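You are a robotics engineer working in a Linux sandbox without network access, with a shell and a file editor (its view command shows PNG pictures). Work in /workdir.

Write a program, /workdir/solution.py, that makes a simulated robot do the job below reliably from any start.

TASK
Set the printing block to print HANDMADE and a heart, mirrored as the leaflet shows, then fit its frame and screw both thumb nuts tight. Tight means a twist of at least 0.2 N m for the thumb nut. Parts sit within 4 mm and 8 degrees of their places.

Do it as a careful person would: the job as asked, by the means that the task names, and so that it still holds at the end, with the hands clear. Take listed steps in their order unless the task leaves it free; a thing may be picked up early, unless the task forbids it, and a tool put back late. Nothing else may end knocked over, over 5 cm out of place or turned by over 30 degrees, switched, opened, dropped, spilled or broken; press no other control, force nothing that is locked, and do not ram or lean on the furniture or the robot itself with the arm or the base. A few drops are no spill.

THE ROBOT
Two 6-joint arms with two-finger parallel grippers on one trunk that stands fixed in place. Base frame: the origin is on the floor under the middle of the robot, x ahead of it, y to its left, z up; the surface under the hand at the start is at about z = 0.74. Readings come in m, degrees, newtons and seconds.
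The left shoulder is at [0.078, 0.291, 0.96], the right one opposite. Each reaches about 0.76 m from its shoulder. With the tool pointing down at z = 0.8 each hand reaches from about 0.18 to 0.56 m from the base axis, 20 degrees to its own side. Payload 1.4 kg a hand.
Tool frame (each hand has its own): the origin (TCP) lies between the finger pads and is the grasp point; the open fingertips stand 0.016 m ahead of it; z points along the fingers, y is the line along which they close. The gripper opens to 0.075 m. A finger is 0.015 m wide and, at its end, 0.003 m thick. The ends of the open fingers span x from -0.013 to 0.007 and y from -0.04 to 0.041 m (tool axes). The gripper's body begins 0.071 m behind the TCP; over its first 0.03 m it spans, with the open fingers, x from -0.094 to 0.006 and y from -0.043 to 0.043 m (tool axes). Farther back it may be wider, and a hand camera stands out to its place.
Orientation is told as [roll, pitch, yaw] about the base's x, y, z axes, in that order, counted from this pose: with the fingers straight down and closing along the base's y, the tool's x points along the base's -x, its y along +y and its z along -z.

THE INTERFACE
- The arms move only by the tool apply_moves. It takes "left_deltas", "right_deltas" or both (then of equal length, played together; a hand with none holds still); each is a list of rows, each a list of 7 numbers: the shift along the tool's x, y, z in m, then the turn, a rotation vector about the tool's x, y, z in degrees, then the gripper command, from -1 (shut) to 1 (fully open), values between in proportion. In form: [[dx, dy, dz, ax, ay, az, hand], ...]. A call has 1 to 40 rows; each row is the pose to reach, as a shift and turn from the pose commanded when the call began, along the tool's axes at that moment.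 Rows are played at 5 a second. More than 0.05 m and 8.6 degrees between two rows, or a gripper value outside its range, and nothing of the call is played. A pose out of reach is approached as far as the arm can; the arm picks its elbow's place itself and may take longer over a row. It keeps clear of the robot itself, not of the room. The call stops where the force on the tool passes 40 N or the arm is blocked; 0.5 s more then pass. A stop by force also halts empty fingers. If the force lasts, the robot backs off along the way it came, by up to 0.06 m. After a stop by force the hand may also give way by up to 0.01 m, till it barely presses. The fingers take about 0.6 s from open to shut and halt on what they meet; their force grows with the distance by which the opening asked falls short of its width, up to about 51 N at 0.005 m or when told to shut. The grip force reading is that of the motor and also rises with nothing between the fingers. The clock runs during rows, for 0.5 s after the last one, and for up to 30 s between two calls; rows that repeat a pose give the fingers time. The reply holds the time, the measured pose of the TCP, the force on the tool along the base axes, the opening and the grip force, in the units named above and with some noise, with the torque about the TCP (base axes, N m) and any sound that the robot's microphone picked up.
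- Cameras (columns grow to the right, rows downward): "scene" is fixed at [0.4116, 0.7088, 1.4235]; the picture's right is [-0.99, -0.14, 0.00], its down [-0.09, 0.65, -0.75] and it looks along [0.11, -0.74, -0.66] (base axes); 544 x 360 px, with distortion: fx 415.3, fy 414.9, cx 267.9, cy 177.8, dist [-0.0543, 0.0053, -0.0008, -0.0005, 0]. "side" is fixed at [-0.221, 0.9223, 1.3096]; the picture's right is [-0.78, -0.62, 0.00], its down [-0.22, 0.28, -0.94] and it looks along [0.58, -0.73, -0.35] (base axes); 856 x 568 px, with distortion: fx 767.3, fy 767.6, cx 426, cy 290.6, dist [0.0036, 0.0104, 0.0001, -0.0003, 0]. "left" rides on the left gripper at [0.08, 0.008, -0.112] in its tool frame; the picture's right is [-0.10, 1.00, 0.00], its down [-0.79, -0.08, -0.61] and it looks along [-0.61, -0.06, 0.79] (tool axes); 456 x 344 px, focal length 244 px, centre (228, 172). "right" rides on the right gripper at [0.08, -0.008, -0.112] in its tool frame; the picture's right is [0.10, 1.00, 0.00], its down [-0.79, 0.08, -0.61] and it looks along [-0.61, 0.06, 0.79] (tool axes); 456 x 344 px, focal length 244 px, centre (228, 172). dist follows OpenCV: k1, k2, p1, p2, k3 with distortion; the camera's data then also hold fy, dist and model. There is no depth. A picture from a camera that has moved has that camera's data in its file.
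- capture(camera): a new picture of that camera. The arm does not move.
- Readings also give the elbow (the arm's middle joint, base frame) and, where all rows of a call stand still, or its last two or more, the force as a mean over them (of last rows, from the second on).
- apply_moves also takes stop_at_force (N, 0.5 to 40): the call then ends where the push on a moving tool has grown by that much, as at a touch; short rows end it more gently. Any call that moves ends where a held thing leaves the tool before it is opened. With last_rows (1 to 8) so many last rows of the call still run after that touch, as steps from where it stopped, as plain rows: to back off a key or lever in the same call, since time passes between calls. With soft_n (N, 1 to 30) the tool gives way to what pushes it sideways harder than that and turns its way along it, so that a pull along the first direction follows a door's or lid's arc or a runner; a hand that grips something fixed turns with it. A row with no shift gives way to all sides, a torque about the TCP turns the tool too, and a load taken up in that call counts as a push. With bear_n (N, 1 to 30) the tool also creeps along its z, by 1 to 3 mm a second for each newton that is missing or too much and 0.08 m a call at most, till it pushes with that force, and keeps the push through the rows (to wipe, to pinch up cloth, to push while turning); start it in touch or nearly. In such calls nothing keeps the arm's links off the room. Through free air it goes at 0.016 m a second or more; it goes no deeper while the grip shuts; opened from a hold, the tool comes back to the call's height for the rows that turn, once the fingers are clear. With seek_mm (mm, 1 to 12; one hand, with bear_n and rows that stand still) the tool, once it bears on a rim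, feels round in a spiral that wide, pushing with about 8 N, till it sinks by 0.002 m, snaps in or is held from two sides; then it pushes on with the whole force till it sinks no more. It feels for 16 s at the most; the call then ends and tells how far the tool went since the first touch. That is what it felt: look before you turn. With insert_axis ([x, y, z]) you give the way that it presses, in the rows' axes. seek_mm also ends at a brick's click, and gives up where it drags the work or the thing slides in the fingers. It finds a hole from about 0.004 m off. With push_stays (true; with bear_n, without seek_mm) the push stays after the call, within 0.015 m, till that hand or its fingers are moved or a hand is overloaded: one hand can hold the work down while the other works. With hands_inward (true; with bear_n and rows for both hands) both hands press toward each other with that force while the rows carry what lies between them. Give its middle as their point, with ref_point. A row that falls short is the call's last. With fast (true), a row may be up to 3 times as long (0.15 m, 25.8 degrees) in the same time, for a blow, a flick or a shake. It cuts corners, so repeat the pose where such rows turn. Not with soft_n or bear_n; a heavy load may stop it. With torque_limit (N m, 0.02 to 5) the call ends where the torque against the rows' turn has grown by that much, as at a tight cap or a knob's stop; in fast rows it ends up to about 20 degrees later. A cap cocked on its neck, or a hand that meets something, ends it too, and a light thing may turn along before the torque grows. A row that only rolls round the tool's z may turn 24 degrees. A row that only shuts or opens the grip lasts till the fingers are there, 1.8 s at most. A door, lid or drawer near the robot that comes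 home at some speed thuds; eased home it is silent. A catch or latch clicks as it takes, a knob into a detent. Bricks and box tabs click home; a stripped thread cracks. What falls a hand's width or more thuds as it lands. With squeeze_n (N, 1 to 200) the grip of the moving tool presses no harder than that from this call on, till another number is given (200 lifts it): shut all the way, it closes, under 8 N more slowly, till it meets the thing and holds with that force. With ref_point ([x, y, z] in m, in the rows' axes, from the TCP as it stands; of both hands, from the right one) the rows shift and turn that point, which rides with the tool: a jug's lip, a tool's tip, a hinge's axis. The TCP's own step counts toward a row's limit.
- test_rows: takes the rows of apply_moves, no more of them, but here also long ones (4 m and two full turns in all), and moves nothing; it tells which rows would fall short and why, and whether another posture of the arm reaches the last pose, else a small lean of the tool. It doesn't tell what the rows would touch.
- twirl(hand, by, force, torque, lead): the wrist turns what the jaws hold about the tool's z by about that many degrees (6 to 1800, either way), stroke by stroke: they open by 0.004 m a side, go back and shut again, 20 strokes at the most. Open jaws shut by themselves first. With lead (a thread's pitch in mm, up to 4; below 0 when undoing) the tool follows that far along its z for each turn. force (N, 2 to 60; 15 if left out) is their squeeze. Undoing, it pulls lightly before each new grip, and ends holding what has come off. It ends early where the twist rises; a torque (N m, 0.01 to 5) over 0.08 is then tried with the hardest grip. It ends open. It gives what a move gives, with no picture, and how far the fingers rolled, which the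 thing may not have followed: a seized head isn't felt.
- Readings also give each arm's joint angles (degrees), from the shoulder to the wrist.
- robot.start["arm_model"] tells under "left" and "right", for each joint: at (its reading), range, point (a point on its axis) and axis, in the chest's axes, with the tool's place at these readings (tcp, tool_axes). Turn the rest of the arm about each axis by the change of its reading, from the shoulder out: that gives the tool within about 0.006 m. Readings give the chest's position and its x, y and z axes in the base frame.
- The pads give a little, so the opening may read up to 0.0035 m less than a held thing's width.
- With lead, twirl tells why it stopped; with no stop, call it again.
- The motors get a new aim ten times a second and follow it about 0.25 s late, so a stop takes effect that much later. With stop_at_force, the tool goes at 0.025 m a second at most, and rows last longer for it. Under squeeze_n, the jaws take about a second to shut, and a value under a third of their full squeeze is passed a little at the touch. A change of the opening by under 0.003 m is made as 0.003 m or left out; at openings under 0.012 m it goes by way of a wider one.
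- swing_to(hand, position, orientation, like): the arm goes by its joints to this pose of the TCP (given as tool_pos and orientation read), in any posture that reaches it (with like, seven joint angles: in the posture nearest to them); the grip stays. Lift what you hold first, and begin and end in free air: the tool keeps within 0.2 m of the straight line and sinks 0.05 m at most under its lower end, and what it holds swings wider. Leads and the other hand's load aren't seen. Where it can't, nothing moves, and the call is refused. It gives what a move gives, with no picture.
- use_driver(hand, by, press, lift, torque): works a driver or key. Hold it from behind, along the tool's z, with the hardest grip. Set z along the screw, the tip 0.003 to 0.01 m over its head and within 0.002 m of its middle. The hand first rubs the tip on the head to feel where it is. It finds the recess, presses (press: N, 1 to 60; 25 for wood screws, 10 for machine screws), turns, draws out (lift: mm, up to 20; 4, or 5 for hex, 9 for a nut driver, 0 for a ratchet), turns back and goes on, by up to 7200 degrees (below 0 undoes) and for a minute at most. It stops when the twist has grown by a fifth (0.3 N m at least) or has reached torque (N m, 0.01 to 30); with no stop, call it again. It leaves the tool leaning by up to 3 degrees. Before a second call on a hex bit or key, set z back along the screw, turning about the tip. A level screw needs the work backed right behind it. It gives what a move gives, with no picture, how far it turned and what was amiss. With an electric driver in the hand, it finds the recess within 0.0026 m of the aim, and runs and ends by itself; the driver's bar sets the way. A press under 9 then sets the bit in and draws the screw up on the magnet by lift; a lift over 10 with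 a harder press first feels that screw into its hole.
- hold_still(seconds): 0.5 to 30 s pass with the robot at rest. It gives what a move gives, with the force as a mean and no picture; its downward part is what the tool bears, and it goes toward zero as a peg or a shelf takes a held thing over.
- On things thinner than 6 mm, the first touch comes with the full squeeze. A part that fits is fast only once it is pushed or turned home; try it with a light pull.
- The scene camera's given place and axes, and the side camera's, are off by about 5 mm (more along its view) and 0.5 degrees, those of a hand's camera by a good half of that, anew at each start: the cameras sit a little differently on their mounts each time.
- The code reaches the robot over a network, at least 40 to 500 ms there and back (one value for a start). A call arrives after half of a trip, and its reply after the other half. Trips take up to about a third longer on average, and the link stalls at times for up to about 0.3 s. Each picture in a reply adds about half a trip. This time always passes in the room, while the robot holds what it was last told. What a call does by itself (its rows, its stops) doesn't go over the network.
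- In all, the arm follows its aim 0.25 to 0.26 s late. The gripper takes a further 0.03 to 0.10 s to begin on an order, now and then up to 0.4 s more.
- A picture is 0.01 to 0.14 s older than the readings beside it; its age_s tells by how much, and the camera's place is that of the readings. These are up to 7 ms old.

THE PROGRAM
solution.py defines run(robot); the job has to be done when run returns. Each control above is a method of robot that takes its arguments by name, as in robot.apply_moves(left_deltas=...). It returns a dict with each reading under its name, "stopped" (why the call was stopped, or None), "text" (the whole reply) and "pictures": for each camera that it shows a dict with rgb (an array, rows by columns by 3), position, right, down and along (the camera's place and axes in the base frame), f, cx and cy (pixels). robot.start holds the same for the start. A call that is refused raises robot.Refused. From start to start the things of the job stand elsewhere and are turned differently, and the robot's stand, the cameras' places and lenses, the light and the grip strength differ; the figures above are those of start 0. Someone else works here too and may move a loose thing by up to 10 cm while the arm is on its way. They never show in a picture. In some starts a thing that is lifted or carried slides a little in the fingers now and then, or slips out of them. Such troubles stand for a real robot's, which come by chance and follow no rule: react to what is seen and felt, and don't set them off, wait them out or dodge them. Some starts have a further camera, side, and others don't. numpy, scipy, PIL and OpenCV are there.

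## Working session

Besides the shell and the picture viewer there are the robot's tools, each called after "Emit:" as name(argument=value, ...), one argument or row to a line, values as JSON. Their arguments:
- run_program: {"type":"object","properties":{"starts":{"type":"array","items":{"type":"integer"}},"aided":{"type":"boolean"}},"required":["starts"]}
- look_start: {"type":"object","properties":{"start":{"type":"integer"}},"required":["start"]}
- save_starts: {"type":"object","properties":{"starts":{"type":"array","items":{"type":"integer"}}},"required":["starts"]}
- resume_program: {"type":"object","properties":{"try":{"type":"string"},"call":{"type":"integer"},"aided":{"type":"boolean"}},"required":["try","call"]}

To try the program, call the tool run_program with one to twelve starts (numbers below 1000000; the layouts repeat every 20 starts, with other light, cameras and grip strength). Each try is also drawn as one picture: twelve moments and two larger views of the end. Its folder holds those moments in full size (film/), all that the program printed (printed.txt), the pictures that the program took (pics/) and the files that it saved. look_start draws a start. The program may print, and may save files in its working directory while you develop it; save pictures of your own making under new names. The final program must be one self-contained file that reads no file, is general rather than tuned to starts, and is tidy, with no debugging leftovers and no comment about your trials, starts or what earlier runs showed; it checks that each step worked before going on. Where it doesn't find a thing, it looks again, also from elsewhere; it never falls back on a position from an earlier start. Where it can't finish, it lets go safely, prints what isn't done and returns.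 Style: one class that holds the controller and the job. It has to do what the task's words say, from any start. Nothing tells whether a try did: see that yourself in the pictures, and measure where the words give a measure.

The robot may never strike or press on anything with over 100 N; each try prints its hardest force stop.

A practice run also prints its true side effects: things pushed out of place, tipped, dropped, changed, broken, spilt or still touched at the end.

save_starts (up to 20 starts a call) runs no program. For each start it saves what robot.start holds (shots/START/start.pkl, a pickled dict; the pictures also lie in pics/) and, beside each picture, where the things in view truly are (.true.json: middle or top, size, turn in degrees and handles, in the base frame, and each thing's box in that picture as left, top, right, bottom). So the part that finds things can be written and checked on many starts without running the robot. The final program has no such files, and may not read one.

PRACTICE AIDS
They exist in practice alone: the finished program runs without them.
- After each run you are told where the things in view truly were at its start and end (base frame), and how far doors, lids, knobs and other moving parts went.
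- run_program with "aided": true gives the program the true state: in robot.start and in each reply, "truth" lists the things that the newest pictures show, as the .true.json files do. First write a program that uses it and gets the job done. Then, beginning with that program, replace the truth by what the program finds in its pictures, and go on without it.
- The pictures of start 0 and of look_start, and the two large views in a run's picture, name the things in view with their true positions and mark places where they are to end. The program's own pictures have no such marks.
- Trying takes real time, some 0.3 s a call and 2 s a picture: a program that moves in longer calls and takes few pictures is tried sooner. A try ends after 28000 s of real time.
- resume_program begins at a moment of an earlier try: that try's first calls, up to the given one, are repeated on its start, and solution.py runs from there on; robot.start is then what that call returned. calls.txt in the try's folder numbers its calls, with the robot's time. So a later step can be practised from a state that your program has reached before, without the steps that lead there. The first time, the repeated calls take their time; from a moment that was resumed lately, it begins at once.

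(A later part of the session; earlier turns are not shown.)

Emit:
run_program(
  starts=[200,201,202,203,204,205,206,207,208,209,210,211],
)

```text
start 200: the program ran to its end; ended at 1166 s after 526 calls; force stops 0; side effects: none; picture: runs/042_start200/film.png
truly, at the start (base frame, m): type holder middle [0.478, 0.076, 0.768], turned -89.0 degrees; letter h block middle [0.561, -0.107, 0.766], turned -83.0 degrees; letter a block middle [0.484, 0.322, 0.766], turned -87.0 degrees; letter n block middle [0.555, 0.263, 0.766], turned -92.0 degrees; letter d block middle [0.415, 0.26, 0.766], turned -85.0 degrees; letter m block middle [0.491, -0.108, 0.766], turned -93.0 degrees; letter a block middle [0.492, -0.168, 0.766], turned -86.0 degrees; letter d block middle [0.562, -0.167, 0.766], turned 88.0 degrees; letter e block middle [0.421, -0.11, 0.766], turned 94.0 degrees; heart block middle [0.485, 0.262, 0.766], turned 91.0 degrees; locking frame middle [0.613, 0.079, 0.763], turned -89.0 degrees; thumb nut middle [0.404, 0.119, 0.754], turned -89.0 degrees; thumb nut middle [0.406, 0.031, 0.754], turned -89.0 degrees; letter t block middle [0.414, 0.32, 0.766], turned -95.0 degrees; printing project board middle [0.523, 0.077, 0.751], turned -89.0 degrees; letter l block middle [0.554, 0.323, 0.766], turned -84.0 degrees
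truly, at the end (base frame, m): type holder middle [0.48, 0.073, 0.768], turned -90.0 degrees; letter h block middle [0.48, 0.009, 0.778], turned -90.0 degrees; letter a block middle [0.48, 0.025, 0.778], turned -90.0 degrees; letter n block middle [0.48, 0.041, 0.778], turned -90.0 degrees; letter d block middle [0.48, 0.056, 0.778], turned -90.0 degrees; letter m block middle [0.48, 0.072, 0.778], turned -90.0 degrees; letter a block middle [0.48, 0.088, 0.778], turned -90.0 degrees; letter d block middle [0.48, 0.104, 0.778], turned -90.0 degrees; letter e block middle [0.48, 0.12, 0.778], turned -90.0 degrees; heart block middle [0.48, 0.136, 0.778], turned -90.0 degrees; locking frame middle [0.48, 0.073, 0.775], turned -90.0 degrees; thumb nut middle [0.48, 0.183, 0.784], turned -87.0 degrees; thumb nut middle [0.48, -0.037, 0.784], turned -114.0 degrees; letter t block middle [0.414, 0.32, 0.766], turned -95.0 degrees; letter k block middle [0.422, -0.17, 0.766], turned -89.0 degrees; letter l block middle [0.554, 0.322, 0.766], turned -84.0 degrees
The printing block is set. Twist on the nuts: 0.40 and 0.37 N m.

start 201: the program ran to its end; ended at 1108 s after 510 calls; force stops 0; side effects: none; picture: runs/042_start201/film.png
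truly, at the start (base frame, m): type holder middle [0.492, 0.023, 0.768], turned -90.0 degrees; letter h block middle [0.572, -0.161, 0.766], turned -84.0 degrees; letter a block middle [0.501, 0.268, 0.766], turned -88.0 degrees; letter n block middle [0.571, 0.209, 0.766], turned -93.0 degrees; letter d block middle [0.431, 0.208, 0.766], turned -86.0 degrees; letter m block middle [0.502, -0.162, 0.766], turned -94.0 degrees; letter a block middle [0.502, -0.222, 0.766], turned -87.0 degrees; letter d block middle [0.572, -0.221, 0.766], turned 87.0 degrees; letter e block middle [0.432, -0.162, 0.766], turned 93.0 degrees; heart block middle [0.501, 0.208, 0.766], turned 90.0 degrees; locking frame middle [0.627, 0.024, 0.763], turned -90.0 degrees; thumb nut middle [0.418, 0.067, 0.754], turned -90.0 degrees; thumb nut middle [0.419, -0.021, 0.754], turned -90.0 degrees; letter t block middle [0.431, 0.268, 0.766], turned -96.0 degrees; letter l block middle [0.571, 0.269, 0.766], turned -85.0 degrees; letter k block middle [0.432, -0.222, 0.766], turned -90.0 degrees
truly, at the end (base frame, m): type holder middle [0.493, 0.018, 0.768], turned -92.0 degrees; letter h block middle [0.491, -0.046, 0.778], turned -92.0 degrees; letter a block middle [0.492, -0.03, 0.778], turned -92.0 degrees; letter n block middle [0.492, -0.015, 0.778], turned -92.0 degrees; letter d block middle [0.493, 0.001, 0.778], turned -92.0 degrees; letter m block middle [0.493, 0.017, 0.778], turned -92.0 degrees; letter a block middle [0.494, 0.033, 0.778], turned -92.0 degrees; letter d block middle [0.494, 0.049, 0.778], turned -92.0 degrees; letter e block middle [0.495, 0.065, 0.778], turned -92.0 degrees; heart block middle [0.495, 0.08, 0.778], turned -92.0 degrees; locking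 frame middle [0.494, 0.018, 0.775], turned -92.0 degrees; thumb nut middle [0.497, 0.128, 0.784], turned -130.0 degrees; thumb nut middle [0.49, -0.092, 0.784], turned -156.0 degrees; letter t block middle [0.431, 0.267, 0.766], turned -96.0 degrees; letter k block middle [0.433, -0.223, 0.766], turned -90.0 degrees; letter l block middle [0.571, 0.269, 0.766], turned -85.0 degrees
The printing block is set. Twist on the nuts: 0.42 and 0.47 N m.

start 202: the program ran to its end; ended at 1124 s after 516 calls; force stops 0; side effects: none; picture: runs/042_start202/film.png
truly, at the start (base frame, m): type holder middle [0.479, 0.082, 0.768], turned -91.0 degrees; letter h block middle [0.556, -0.105, 0.766], turned -85.0 degrees; letter a block middle [0.493, 0.326, 0.766], turned -89.0 degrees; letter n block middle [0.562, 0.265, 0.766], turned -94.0 degrees; letter d block middle [0.422, 0.268, 0.766], turned -87.0 degrees; letter m block middle [0.486, -0.104, 0.766], turned -95.0 degrees; letter a block middle [0.485, -0.164, 0.766], turned -88.0 degrees; letter d block middle [0.555, -0.165, 0.766], turned 86.0 degrees; letter e block middle [0.416, -0.102, 0.766], turned 92.0 degrees; heart block middle [0.492, 0.266, 0.766], turned 89.0 degrees; locking frame middle [0.614, 0.079, 0.763], turned -91.0 degrees; thumb nut middle [0.407, 0.127, 0.754], turned -91.0 degrees; thumb nut middle [0.406, 0.039, 0.754], turned -91.0 degrees; letter t block middle [0.423, 0.328, 0.766], turned -97.0 degrees; printing project board middle [0.524, 0.081, 0.751], turned -91.0 degrees; letter l block middle [0.563, 0.325, 0.766], turned -86.0 degrees
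truly, at the end (base frame, m): type holder middle [0.48, 0.084, 0.768], turned -92.0 degrees; letter h block middle [0.478, 0.02, 0.778], turned -92.0 degrees; letter a block middle [0.478, 0.036, 0.778], turned -92.0 degrees; letter n block middle [0.478, 0.052, 0.778], turned -92.0 degrees; letter d block middle [0.479, 0.068, 0.778], turned -92.0 degrees; letter m block middle [0.479, 0.083, 0.778], turned -92.0 degrees; letter a block middle [0.48, 0.099, 0.778], turned -92.0 degrees; letter d block middle [0.48, 0.115, 0.778], turned -92.0 degrees; letter e block middle [0.481, 0.131, 0.778], turned -92.0 degrees; heart block middle [0.481, 0.147, 0.778], turned -92.0 degrees; locking frame middle [0.48, 0.084, 0.775], turned -92.0 degrees; thumb nut middle [0.483, 0.194, 0.784], turned -69.0 degrees; thumb nut middle [0.476, -0.026, 0.784], turned -108.0 degrees; letter t block middle [0.423, 0.327, 0.766], turned -97.0 degrees; letter k block middle [0.415, -0.162, 0.766], turned -91.0 degrees; letter l block middle [0.563, 0.325, 0.766], turned -86.0 degrees
The printing block is set. Twist on the nuts: 0.39 and 0.39 N m.

start 203: the program ran to its end; ended at 1198 s after 568 calls; force stops 0; side effects: none; picture: runs/042_start203/film.png
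truly, at the start (base frame, m): type holder middle [0.474, 0.006, 0.768], turned -88.0 degrees; letter h block middle [0.559, -0.176, 0.766], turned -82.0 degrees; letter a block middle [0.476, 0.252, 0.766], turned -86.0 degrees; letter n block middle [0.548, 0.194, 0.766], turned -91.0 degrees; letter d block middle [0.408, 0.19, 0.766], turned -84.0 degrees; letter m block middle [0.489, -0.178, 0.766], turned -92.0 degrees; letter a block middle [0.491, -0.238, 0.766], turned -85.0 degrees; letter d block middle [0.561, -0.236, 0.766], turned 89.0 degrees; letter e block middle [0.419, -0.18, 0.766], turned 95.0 degrees; heart block middle [0.478, 0.192, 0.766], turned 92.0 degrees; locking frame middle [0.608, 0.01, 0.763], turned -88.0 degrees; thumb nut middle [0.399, 0.048, 0.754], turned -88.0 degrees; thumb nut middle [0.402, -0.04, 0.754], turned -88.0 degrees; letter t block middle [0.407, 0.25, 0.766], turned -94.0 degrees; letter l block middle [0.546, 0.254, 0.766], turned -83.0 degrees; letter k block middle [0.421, -0.24, 0.766], turned -88.0 degrees
truly, at the end (base frame, m): type holder middle [0.473, 0.001, 0.768], turned -91.0 degrees; letter h block middle [0.471, -0.063, 0.778], turned -91.0 degrees; letter a block middle [0.472, -0.048, 0.778], turned -91.0 degrees; letter n block middle [0.472, -0.032, 0.778], turned -91.0 degrees; letter d block middle [0.473, -0.016, 0.778], turned -91.0 degrees; letter m block middle [0.473, 0.0, 0.778], turned -91.0 degrees; letter a block middle [0.473, 0.016, 0.778], turned -91.0 degrees; letter d block middle [0.474, 0.031, 0.778], turned -91.0 degrees; letter e block middle [0.474, 0.047, 0.778], turned -91.0 degrees; heart block middle [0.475, 0.063, 0.778], turned -91.0 degrees; locking frame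 middle [0.473, 0.001, 0.775], turned -91.0 degrees; thumb nut middle [0.476, 0.111, 0.784], turned -91.0 degrees; thumb nut middle [0.471, -0.109, 0.784], turned -148.0 degrees; letter t block middle [0.407, 0.25, 0.766], turned -94.0 degrees; letter k block middle [0.421, -0.24, 0.766], turned -88.0 degrees; letter l block middle [0.546, 0.254, 0.766], turned -83.0 degrees
An attempt to set the M in place 5 failed: the fingers would catch the next block.
An attempt to set the A in place 6 failed: the fingers would catch the next block.
An attempt to set the right nut on its stud failed: the nut has tilted in the fingers.
The printing block is set. Twist on the nuts: 0.45 and 0.37 N m.

start 204: the program ran to its end; ended at 1207 s after 517 calls; force stops 0; side effects: none; picture: runs/042_start204/film.png
truly, at the start (base frame, m): type holder middle [0.478, 0.047, 0.768], turned -90.0 degrees; letter h block middle [0.56, -0.138, 0.766], turned -84.0 degrees; letter a block middle [0.487, 0.292, 0.766], turned -88.0 degrees; letter n block middle [0.557, 0.232, 0.766], turned -93.0 degrees; letter d block middle [0.417, 0.231, 0.766], turned -86.0 degrees; letter m block middle [0.49, -0.138, 0.766], turned -94.0 degrees; letter a block middle [0.49, -0.198, 0.766], turned -87.0 degrees; letter d block middle [0.56, -0.198, 0.766], turned 87.0 degrees; letter e block middle [0.42, -0.139, 0.766], turned 93.0 degrees; heart block middle [0.487, 0.232, 0.766], turned 90.0 degrees; locking frame middle [0.613, 0.048, 0.763], turned -90.0 degrees; thumb nut middle [0.405, 0.09, 0.754], turned -90.0 degrees; thumb nut middle [0.406, 0.002, 0.754], turned -90.0 degrees; letter t block middle [0.417, 0.291, 0.766], turned -96.0 degrees; letter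 l block middle [0.557, 0.292, 0.766], turned -85.0 degrees; printing project board middle [0.523, 0.047, 0.751], turned -90.0 degrees
truly, at the end (base frame, m): type holder middle [0.481, 0.045, 0.768], turned -91.0 degrees; letter h block middle [0.48, -0.019, 0.778], turned -91.0 degrees; letter a block middle [0.48, -0.004, 0.778], turned -91.0 degrees; letter n block middle [0.48, 0.012, 0.778], turned -91.0 degrees; letter d block middle [0.481, 0.028, 0.778], turned -91.0 degrees; letter m block middle [0.481, 0.044, 0.778], turned -91.0 degrees; letter a block middle [0.481, 0.06, 0.778], turned -91.0 degrees; letter d block middle [0.481, 0.075, 0.778], turned -91.0 degrees; letter e block middle [0.482, 0.091, 0.778], turned -91.0 degrees; heart block middle [0.482, 0.107, 0.778], turned -91.0 degrees; locking frame middle [0.481, 0.045, 0.775], turned -91.0 degrees; thumb nut middle [0.482, 0.155, 0.784], turned -107.0 degrees; thumb nut middle [0.479, -0.065, 0.784], turned -75.0 degrees; letter t block middle [0.417, 0.291, 0.766], turned -96.0 degrees; letter k block middle [0.42, -0.199, 0.766], turned -90.0 degrees; letter l block middle [0.557, 0.292, 0.766], turned -85.0 degrees
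An attempt to set the M in place 5 failed: the fingers would catch the next block.
An attempt to set the right nut on its stud failed: the nut lies otherwise than planned.
The printing block is set. Twist on the nuts: 0.39 and 0.39 N m.

start 205: the program ran to its end; ended at 1756 s after 696 calls; force stops 0; side effects: none; picture: runs/042_start205/film.png
truly, at the start (base frame, m): type holder middle [0.473, 0.053, 0.768], turned -87.0 degrees; letter h block middle [0.562, -0.128, 0.766], turned -81.0 degrees; letter a block middle [0.471, 0.299, 0.766], turned -85.0 degrees; letter n block middle [0.544, 0.242, 0.766], turned -90.0 degrees; letter d block middle [0.404, 0.235, 0.766], turned -83.0 degrees; letter m block middle [0.492, -0.131, 0.766], turned -91.0 degrees; letter a block middle [0.495, -0.191, 0.766], turned -84.0 degrees; letter d block middle [0.565, -0.187, 0.766], turned 90.0 degrees; letter e block middle [0.423, -0.134, 0.766], turned 96.0 degrees; heart block middle [0.474, 0.239, 0.766], turned 93.0 degrees; locking frame middle [0.608, 0.06, 0.763], turned -87.0 degrees; thumb nut middle [0.398, 0.094, 0.754], turned -87.0 degrees; thumb nut middle [0.403, 0.006, 0.754], turned -87.0 degrees; letter t block middle [0.402, 0.295, 0.766], turned -93.0 degrees; letter l block middle [0.541, 0.302, 0.766], turned -82.0 degrees; printing project board middle [0.518, 0.056, 0.751], turned -87.0 degrees
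truly, at the end (base frame, m): type holder middle [0.476, 0.05, 0.768], turned -89.0 degrees; letter h block middle [0.477, -0.013, 0.778], turned -87.0 degrees; letter a block middle [0.477, 0.003, 0.778], turned -88.0 degrees; letter n block middle [0.476, 0.019, 0.778], turned -89.0 degrees; letter d block middle [0.476, 0.035, 0.778], turned -89.0 degrees; letter m block middle [0.476, 0.051, 0.778], turned -89.0 degrees; letter a block middle [0.475, 0.067, 0.778], turned -89.0 degrees; letter d block middle [0.475, 0.083, 0.778], turned -89.0 degrees; letter e block middle [0.475, 0.098, 0.778], turned -89.0 degrees; heart block middle [0.475, 0.114, 0.778], turned -89.0 degrees; locking frame middle [0.476, 0.05, 0.775], turned -89.0 degrees; thumb nut middle [0.474, 0.16, 0.784], turned -5.0 degrees; thumb nut middle [0.478, -0.06, 0.784], turned -89.0 degrees; letter t block middle [0.402, 0.294, 0.766], turned -93.0 degrees; letter k block middle [0.426, -0.195, 0.766], turned -87.0 degrees; letter l block middle [0.541, 0.302, 0.766], turned -82.0 degrees
An attempt to set the M in place 5 failed: the fingers would catch the next block.
An attempt to set the right nut on its stud failed: the right hand lost its part.
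An attempt to set the right nut on its stud failed: the thumb nut is not found.
An attempt to set the right nut on its stud failed: the thumb nut is not found.
An attempt to set the right nut on its stud failed: the thumb nut is not found.
An attempt to set the right nut on its stud failed: the thumb nut is not found.
The printing block is set. Twist on the nuts: 0.43 and 0.39 N m.

start 206: the program ran to its end; ended at 729 s after 276 calls; force stops 0; side effects: none; picture: runs/042_start206/film.png
truly, at the start (base frame, m): type holder middle [0.478, 0.054, 0.768], turned -91.0 degrees; letter h block middle [0.556, -0.132, 0.766], turned -85.0 degrees; letter a block middle [0.491, 0.299, 0.766], turned -89.0 degrees; letter n block middle [0.56, 0.238, 0.766], turned -94.0 degrees; letter d block middle [0.42, 0.24, 0.766], turned -87.0 degrees; letter m block middle [0.486, -0.131, 0.766], turned -95.0 degrees; letter a block middle [0.485, -0.191, 0.766], turned -88.0 degrees; letter d block middle [0.555, -0.192, 0.766], turned 86.0 degrees; letter e block middle [0.416, -0.13, 0.766], turned 92.0 degrees; heart block middle [0.49, 0.239, 0.766], turned 89.0 degrees; locking frame middle [0.613, 0.052, 0.763], turned -91.0 degrees; thumb nut middle [0.406, 0.099, 0.754], turned -91.0 degrees; thumb nut middle [0.405, 0.011, 0.754], turned -91.0 degrees; letter t block middle [0.421, 0.3, 0.766], turned -97.0 degrees; printing project board middle [0.523, 0.053, 0.751], turned -91.0 degrees; letter l block middle [0.561, 0.298, 0.766], turned -86.0 degrees
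truly, at the end (base frame, m): type holder middle [0.478, 0.054, 0.768], turned -91.0 degrees; letter h block middle [0.478, -0.011, 0.778], turned -91.0 degrees; letter a block middle [0.478, 0.005, 0.778], turned -91.0 degrees; letter n block middle [0.478, 0.021, 0.778], turned -91.0 degrees; letter d block middle [0.478, 0.037, 0.778], turned -91.0 degrees; letter m block middle [0.478, 0.053, 0.778], turned -91.0 degrees; letter a block middle [0.478, 0.068, 0.778], turned -91.0 degrees; letter d block middle [0.479, 0.084, 0.778], turned -91.0 degrees; letter e block middle [0.479, 0.1, 0.778], turned -91.0 degrees; heart block middle [0.479, 0.116, 0.778], turned -91.0 degrees; locking frame middle [0.527, 0.046, 0.763], turned -91.0 degrees; thumb nut middle [0.406, 0.099, 0.754], turned -91.0 degrees; thumb nut middle [0.405, 0.011, 0.754], turned -91.0 degrees; letter t block middle [0.421, 0.3, 0.766], turned -97.0 degrees; letter k block middle [0.415, -0.19, 0.766], turned -91.0 degrees; letter l block middle [0.561, 0.298, 0.766], turned -86.0 degrees
An attempt to fit the frame failed: the left hand lost its part.
An attempt to fit the frame failed: the frame can't be gripped where it seems to lie.
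An attempt to fit the frame failed: the frame can't be gripped where it seems to lie.
An attempt to fit the frame failed: the frame can't be gripped where it seems to lie.
An attempt to fit the frame failed: the frame can't be gripped where it seems to lie.
An attempt to fit the frame failed: the frame can't be gripped where it seems to lie.
An attempt to fit the frame failed: the frame can't be gripped where it seems to lie.
An attempt to fit the frame failed: the frame can't be gripped where it seems to lie.
An attempt to fit the frame failed: the frame can't be gripped where it seems to lie.
An attempt to fit the frame failed: the frame can't be gripped where it seems to lie.
An attempt to fit the frame failed: the frame can't be gripped where it seems to lie.
An attempt to fit the frame failed: the frame can't be gripped where it seems to lie.
Not done: fit the frame; press the frame down; set the left nut on its stud; set the right nut on its stud; screw the left nut tight; screw the right nut tight; check the finished block.

start 207: the program ran to its end; ended at 1352 s after 533 calls; force stops 0; side effects: none; picture: runs/042_start207/film.png
truly, at the start (base frame, m): type holder middle [0.477, 0.082, 0.768], turned -91.0 degrees; letter h block middle [0.555, -0.104, 0.766], turned -85.0 degrees; letter a block middle [0.49, 0.326, 0.766], turned -89.0 degrees; letter n block middle [0.559, 0.266, 0.766], turned -94.0 degrees; letter d block middle [0.419, 0.267, 0.766], turned -87.0 degrees; letter m block middle [0.485, -0.104, 0.766], turned -95.0 degrees; letter a block middle [0.485, -0.164, 0.766], turned -88.0 degrees; letter d block middle [0.555, -0.164, 0.766], turned 86.0 degrees; letter e block middle [0.415, -0.103,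 0.766], turned 92.0 degrees; heart block middle [0.489, 0.266, 0.766], turned 89.0 degrees; locking frame middle [0.612, 0.08, 0.763], turned -91.0 degrees; thumb nut middle [0.405, 0.126, 0.754], turned -91.0 degrees; thumb nut middle [0.404, 0.038, 0.754], turned -91.0 degrees; letter t block middle [0.42, 0.327, 0.766], turned -97.0 degrees; letter l block middle [0.56, 0.326, 0.766], turned -86.0 degrees; printing project board middle [0.522, 0.081, 0.751], turned -91.0 degrees
truly, at the end (base frame, m): type holder middle [0.48, 0.082, 0.768], turned -91.0 degrees; letter h block middle [0.479, 0.02, 0.778], turned -91.0 degrees; letter a block middle [0.479, 0.036, 0.778], turned -91.0 degrees; letter n block middle [0.479, 0.051, 0.778], turned -91.0 degrees; letter d block middle [0.48, 0.067, 0.778], turned -91.0 degrees; letter m block middle [0.48, 0.083, 0.778], turned -91.0 degrees; letter a block middle [0.48, 0.099, 0.778], turned -91.0 degrees; letter d block middle [0.481, 0.115, 0.778], turned -91.0 degrees; letter e block middle [0.481, 0.131, 0.778], turned -91.0 degrees; heart block middle [0.481, 0.146, 0.778], turned -91.0 degrees; locking frame middle [0.48, 0.083, 0.775], turned -91.0 degrees; thumb nut middle [0.482, 0.192, 0.784], turned -74.0 degrees; thumb nut middle [0.477, -0.028, 0.784], turned -79.0 degrees; letter t block middle [0.42, 0.327, 0.766], turned -97.0 degrees; letter k block middle [0.415, -0.163, 0.766], turned -91.0 degrees; letter l block middle [0.56, 0.327, 0.766], turned -86.0 degrees
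An attempt to set the left nut on its stud failed: the nut lies otherwise than planned.
The printing block is set. Twist on the nuts: 0.38 and 0.36 N m.

start 208: the program ran to its end; ended at 1624 s after 598 calls; force stops 0; side effects: none; picture: runs/042_start208/film.png
truly, at the start (base frame, m): type holder middle [0.488, 0.079, 0.768], turned -88.0 degrees; letter h block middle [0.575, -0.103, 0.766], turned -82.0 degrees; letter a block middle [0.488, 0.324, 0.766], turned -86.0 degrees; letter n block middle [0.56, 0.267, 0.766], turned -91.0 degrees; letter d block middle [0.42, 0.261, 0.766], turned -84.0 degrees; letter m block middle [0.505, -0.106, 0.766], turned -92.0 degrees; letter a block middle [0.508, -0.166, 0.766], turned -85.0 degrees; letter d block middle [0.578, -0.163, 0.766], turned 89.0 degrees; letter e block middle [0.436, -0.109, 0.766], turned 95.0 degrees; heart block middle [0.49, 0.264, 0.766], turned 92.0 degrees; locking frame middle [0.623, 0.084, 0.763], turned -88.0 degrees; thumb nut middle [0.413, 0.119, 0.754], turned -88.0 degrees; thumb nut middle [0.417, 0.032, 0.754], turned -88.0 degrees; letter t block middle [0.418, 0.321, 0.766], turned -94.0 degrees; letter k block middle [0.438, -0.169, 0.766], turned -88.0 degrees; printing project board middle [0.533, 0.08, 0.751], turned -88.0 degrees
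truly, at the end (base frame, m): type holder middle [0.489, 0.077, 0.768], turned -90.0 degrees; letter h block middle [0.49, 0.012, 0.778], turned -89.0 degrees; letter a block middle [0.49, 0.028, 0.778], turned -89.0 degrees; letter n block middle [0.489, 0.044, 0.778], turned -89.0 degrees; letter d block middle [0.489, 0.06, 0.778], turned -89.0 degrees; letter m block middle [0.489, 0.076, 0.778], turned -89.0 degrees; letter a block middle [0.489, 0.092, 0.778], turned -89.0 degrees; letter d block middle [0.489, 0.107, 0.778], turned -89.0 degrees; letter e block middle [0.489, 0.123, 0.778], turned -90.0 degrees; heart block middle [0.489, 0.139, 0.778], turned -89.0 degrees; locking frame middle [0.489, 0.076, 0.775], turned -89.0 degrees; thumb nut middle [0.488, 0.187, 0.784], turned 98.0 degrees; thumb nut middle [0.49, -0.033, 0.784], turned -105.0 degrees; letter t block middle [0.418, 0.321, 0.766], turned -94.0 degrees; letter k block middle [0.438, -0.169, 0.766], turned -88.0 degrees; letter l block middle [0.558, 0.327, 0.766], turned -83.0 degrees
An attempt to screw the right nut tight failed: a pose is out of reach.
The printing block is set. Twist on the nuts: 0.39 and 0.36 N m.

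start 209: the program ran to its end; ended at 1258 s after 514 calls; force stops 0; side effects: none; picture: runs/042_start209/film.png
truly, at the start (base frame, m): type holder middle [0.467, 0.084, 0.768], turned -90.0 degrees; letter h block middle [0.548, -0.101, 0.766], turned -84.0 degrees; letter a block middle [0.477, 0.329, 0.766], turned -88.0 degrees; letter n block middle [0.547, 0.269, 0.766], turned -93.0 degrees; letter d block middle [0.407, 0.269, 0.766], turned -86.0 degrees; letter m block middle [0.478, -0.101, 0.766], turned -94.0 degrees; letter a block middle [0.478, -0.161, 0.766], turned -87.0 degrees; letter d block middle [0.548, -0.161, 0.766], turned 87.0 degrees; letter e block middle [0.408, -0.101, 0.766], turned 93.0 degrees; heart block middle [0.477, 0.269, 0.766], turned 90.0 degrees; locking frame middle [0.602, 0.084, 0.763], turned -90.0 degrees; thumb nut middle [0.394, 0.128, 0.754], turned -90.0 degrees; thumb nut middle [0.394, 0.04, 0.754], turned -90.0 degrees; letter t block middle [0.407, 0.329, 0.766], turned -96.0 degrees; printing project board middle [0.512, 0.084, 0.751], turned -90.0 degrees; letter k block middle [0.408, -0.161, 0.766], turned -90.0 degrees
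truly, at the end (base frame, m): type holder middle [0.468, 0.085, 0.768], turned -91.0 degrees; letter h block middle [0.466, 0.02, 0.778], turned -91.0 degrees; letter a block middle [0.467, 0.036, 0.778], turned -91.0 degrees; letter n block middle [0.467, 0.052, 0.778], turned -91.0 degrees; letter d block middle [0.467, 0.068, 0.778], turned -91.0 degrees; letter m block middle [0.468, 0.084, 0.778], turned -92.0 degrees; letter a block middle [0.468, 0.099, 0.778], turned -91.0 degrees; letter d block middle [0.469, 0.115, 0.778], turned -91.0 degrees; letter e block middle [0.469, 0.131, 0.778], turned -91.0 degrees; heart block middle [0.469, 0.147, 0.778], turned -91.0 degrees; locking frame middle [0.468, 0.085, 0.775], turned -91.0 degrees; thumb nut middle [0.471, 0.195, 0.784], turned -152.0 degrees; thumb nut middle [0.465, -0.025, 0.784], turned -110.0 degrees; letter t block middle [0.407, 0.329, 0.766], turned -96.0 degrees; letter k block middle [0.408, -0.161, 0.766], turned -90.0 degrees; letter l block middle [0.547, 0.329, 0.766], turned -85.0 degrees
The printing block is set. Twist on the nuts: 0.45 and 0.40 N m.

start 210: the program ran to its end; ended at 1346 s after 572 calls; force stops 0; side effects: none; picture: runs/042_start210/film.png
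truly, at the start (base frame, m): type holder middle [0.478, 0.086, 0.768], turned -90.0 degrees; letter h block middle [0.558, -0.099, 0.766], turned -84.0 degrees; letter a block middle [0.488, 0.331, 0.766], turned -88.0 degrees; letter n block middle [0.558, 0.271, 0.766], turned -93.0 degrees; letter d block middle [0.418, 0.271, 0.766], turned -86.0 degrees; letter m block middle [0.488, -0.099, 0.766], turned -94.0 degrees; letter a block middle [0.488, -0.159, 0.766], turned -87.0 degrees; letter d block middle [0.558, -0.159, 0.766], turned 87.0 degrees; letter e block middle [0.418, -0.099, 0.766], turned 93.0 degrees; heart block middle [0.488, 0.271, 0.766], turned 90.0 degrees; locking frame middle [0.613, 0.086, 0.763], turned -90.0 degrees; thumb nut middle [0.405, 0.13, 0.754], turned -90.0 degrees; thumb nut middle [0.405, 0.042, 0.754], turned -90.0 degrees; letter t block middle [0.418, 0.331, 0.766], turned -96.0 degrees; letter l block middle [0.558, 0.331, 0.766], turned -85.0 degrees; printing project board middle [0.523, 0.086, 0.751], turned -90.0 degrees
truly, at the end (base frame, m): type holder middle [0.481, 0.087, 0.768], turned -91.0 degrees; letter h block middle [0.48, 0.025, 0.778], turned -91.0 degrees; letter a block middle [0.48, 0.041, 0.778], turned -91.0 degrees; letter n block middle [0.48, 0.057, 0.778], turned -91.0 degrees; letter d block middle [0.48, 0.072, 0.778], turned -91.0 degrees; letter m block middle [0.481, 0.088, 0.778], turned -91.0 degrees; letter a block middle [0.481, 0.104, 0.778], turned -91.0 degrees; letter d block middle [0.482, 0.12, 0.778], turned -91.0 degrees; letter e block middle [0.482, 0.136, 0.778], turned -91.0 degrees; heart block middle [0.482, 0.151, 0.778], turned -91.0 degrees; locking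 frame middle [0.481, 0.088, 0.775], turned -91.0 degrees; thumb nut middle [0.483, 0.197, 0.784], turned -64.0 degrees; thumb nut middle [0.479, -0.023, 0.784], turned -116.0 degrees; letter t block middle [0.418, 0.331, 0.766], turned -96.0 degrees; letter k block middle [0.418, -0.159, 0.766], turned -90.0 degrees; letter l block middle [0.558, 0.331, 0.766], turned -85.0 degrees
An attempt to press the frame down failed: the frame does not lie flat on the holder.
The printing block is set. Twist on the nuts: 0.36 and 0.38 N m.

start 211: the program ran to its end; ended at 1285 s after 523 calls; force stops 0; side effects: none; picture: runs/042_start211/film.png
truly, at the start (base frame, m): type holder middle [0.469, 0.071, 0.768], turned -88.0 degrees; letter h block middle [0.557, -0.111, 0.766], turned -82.0 degrees; letter a block middle [0.47, 0.316, 0.766], turned -86.0 degrees; letter n block middle [0.542, 0.259, 0.766], turned -91.0 degrees; letter d block middle [0.402, 0.253, 0.766], turned -84.0 degrees; letter m block middle [0.487, -0.114, 0.766], turned -92.0 degrees; letter a block middle [0.489, -0.174, 0.766], turned -85.0 degrees; letter d block middle [0.559, -0.171, 0.766], turned 89.0 degrees; letter e block middle [0.417, -0.116, 0.766], turned 95.0 degrees; heart block middle [0.472, 0.256, 0.766], turned 92.0 degrees; locking frame middle [0.604, 0.076, 0.763], turned -88.0 degrees; thumb nut middle [0.395, 0.112, 0.754], turned -88.0 degrees; thumb nut middle [0.398, 0.024, 0.754], turned -88.0 degrees; letter t block middle [0.4, 0.313, 0.766], turned -94.0 degrees; letter l block middle [0.539, 0.319, 0.766], turned -83.0 degrees; printing project board middle [0.514, 0.073, 0.751], turned -88.0 degrees
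truly, at the end (base frame, m): type holder middle [0.473, 0.071, 0.768], turned -90.0 degrees; letter h block middle [0.473, 0.006, 0.778], turned -90.0 degrees; letter a block middle [0.473, 0.022, 0.778], turned -90.0 degrees; letter n block middle [0.473, 0.038, 0.778], turned -90.0 degrees; letter d block middle [0.473, 0.054, 0.778], turned -90.0 degrees; letter m block middle [0.473, 0.07, 0.778], turned -90.0 degrees; letter a block middle [0.472, 0.086, 0.778], turned -90.0 degrees; letter d block middle [0.472, 0.102, 0.778], turned -90.0 degrees; letter e block middle [0.472, 0.117, 0.778], turned -90.0 degrees; heart block middle [0.472, 0.133, 0.778], turned -90.0 degrees; locking frame middle [0.473, 0.071, 0.775], turned -90.0 degrees; thumb nut middle [0.472, 0.181, 0.784], turned -3.0 degrees; thumb nut middle [0.474, -0.039, 0.784], turned -77.0 degrees; letter t block middle [0.4, 0.313, 0.766], turned -94.0 degrees; letter k block middle [0.419, -0.176, 0.766], turned -88.0 degrees; letter l block middle [0.54, 0.319, 0.766], turned -83.0 degrees
An attempt to set the H in place 1 failed: a block does not stand right.
The printing block is set. Twist on the nuts: 0.42 and 0.41 N m.
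```

View /workdir/runs/042_start206/film.png

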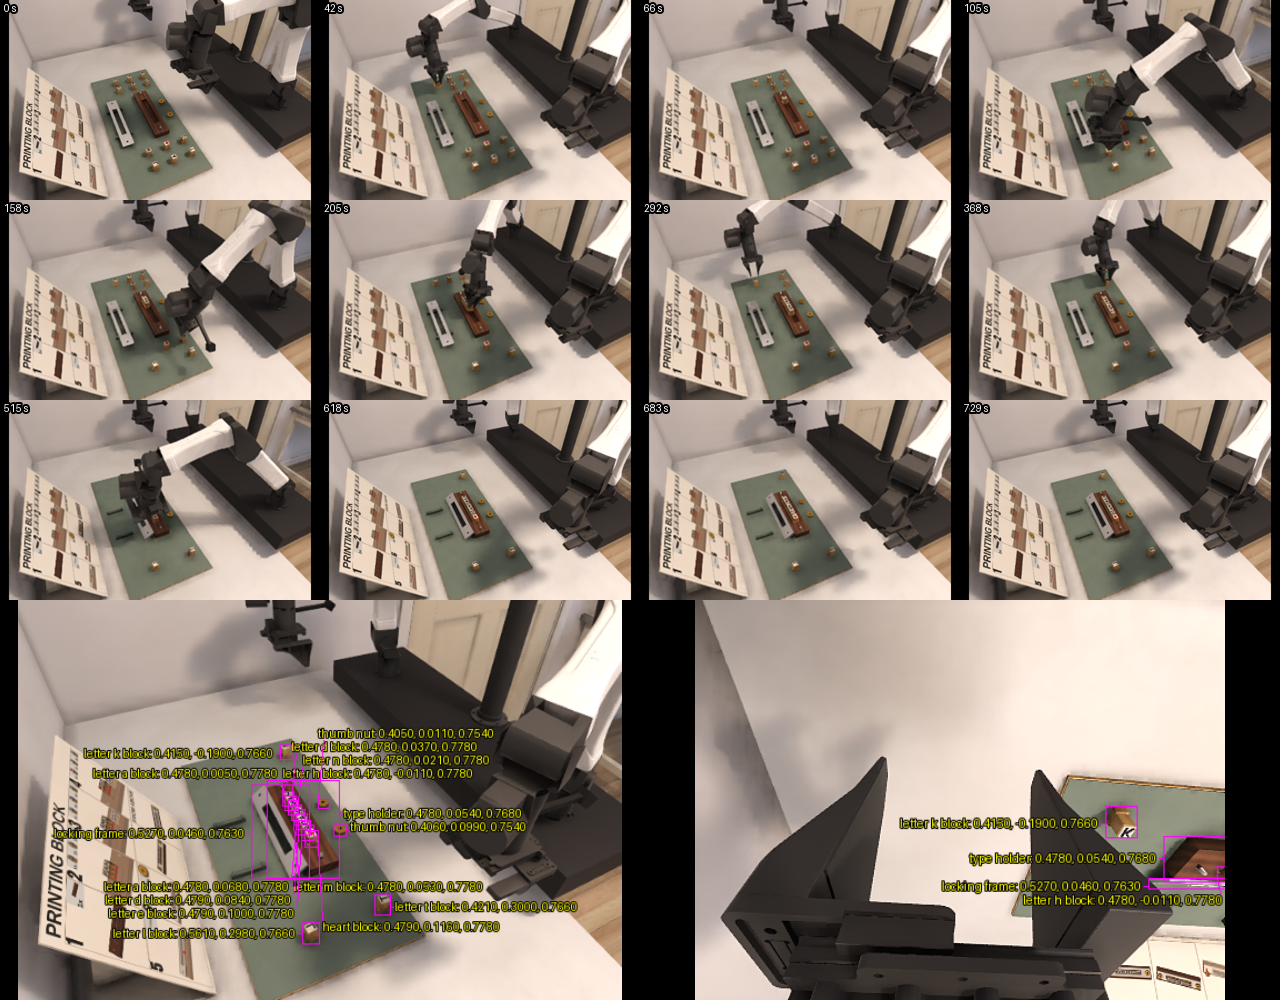

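```bash
cd /workdir && cp solution.py solution_v9_tidy.py && ls runs/042_start206 runs/042_start206/film && tail -45 runs/042_start206/calls.txt | cut -c1-200 && ls runs/042_start206/pics | tail -30
```

```text
runs/042_start206:
calls.txt
film
film.png
pics
printed.txt
solution.py

runs/042_start206/film:
00_0s.png
01_42s.png
02_66s.png
03_105s.png
04_158s.png
05_205s.png
06_292s.png
07_368s.png
08_515s.png
09_618s.png
10_683s.png
11_729s.png
232 576.6 s capture
233 582.5 s apply_moves
234 587.5 s apply_moves
235 587.7 s capture
236 592.0 s apply_moves
237 592.2 s capture
238 594.5 s apply_moves
239 594.6 s capture
240 600.4 s apply_moves
241 606.0 s apply_moves
242 606.2 s capture
243 610.4 s apply_moves
244 610.5 s capture
245 618.1 s apply_moves
246 618.2 s capture
247 635.6 s apply_moves
248 635.8 s capture
249 645.3 s apply_moves
250 645.4 s capture
251 650.8 s apply_moves
252 651.0 s capture
253 654.6 s apply_moves
254 654.7 s capture
255 657.4 s apply_moves
256 657.5 s capture
257 663.9 s apply_moves
258 669.0 s apply_moves
259 669.1 s capture
260 673.3 s apply_moves
261 673.4 s capture
262 676.0 s apply_moves
263 676.2 s capture
264 682.9 s apply_moves
265 688.5 s apply_moves
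266 688.6 s capture
267 692.7 s apply_moves
268 692.9 s capture
269 700.3 s apply_moves
270 700.5 s capture
271 717.0 s apply_moves
272 717.1 s capture
273 721.5 s apply_moves
274 721.6 s capture
275 729.1 s apply_moves
276 729.2 s capture
290_scene.json
290_scene.png
292_left.json
292_left.png
294_scene.json
294_scene.png
296_left.json
296_left.png
298_left.json
298_left.png
300_left.json
300_left.png
303_right.json
303_right.png
305_right.json
305_right.png
307_right.json
307_right.png
311_left.json
311_left.png
313_left.json
313_left.png
315_scene.json
315_scene.png
317_left.json
317_left.png
319_left.json
319_left.png
321_scene.json
321_scene.png
```

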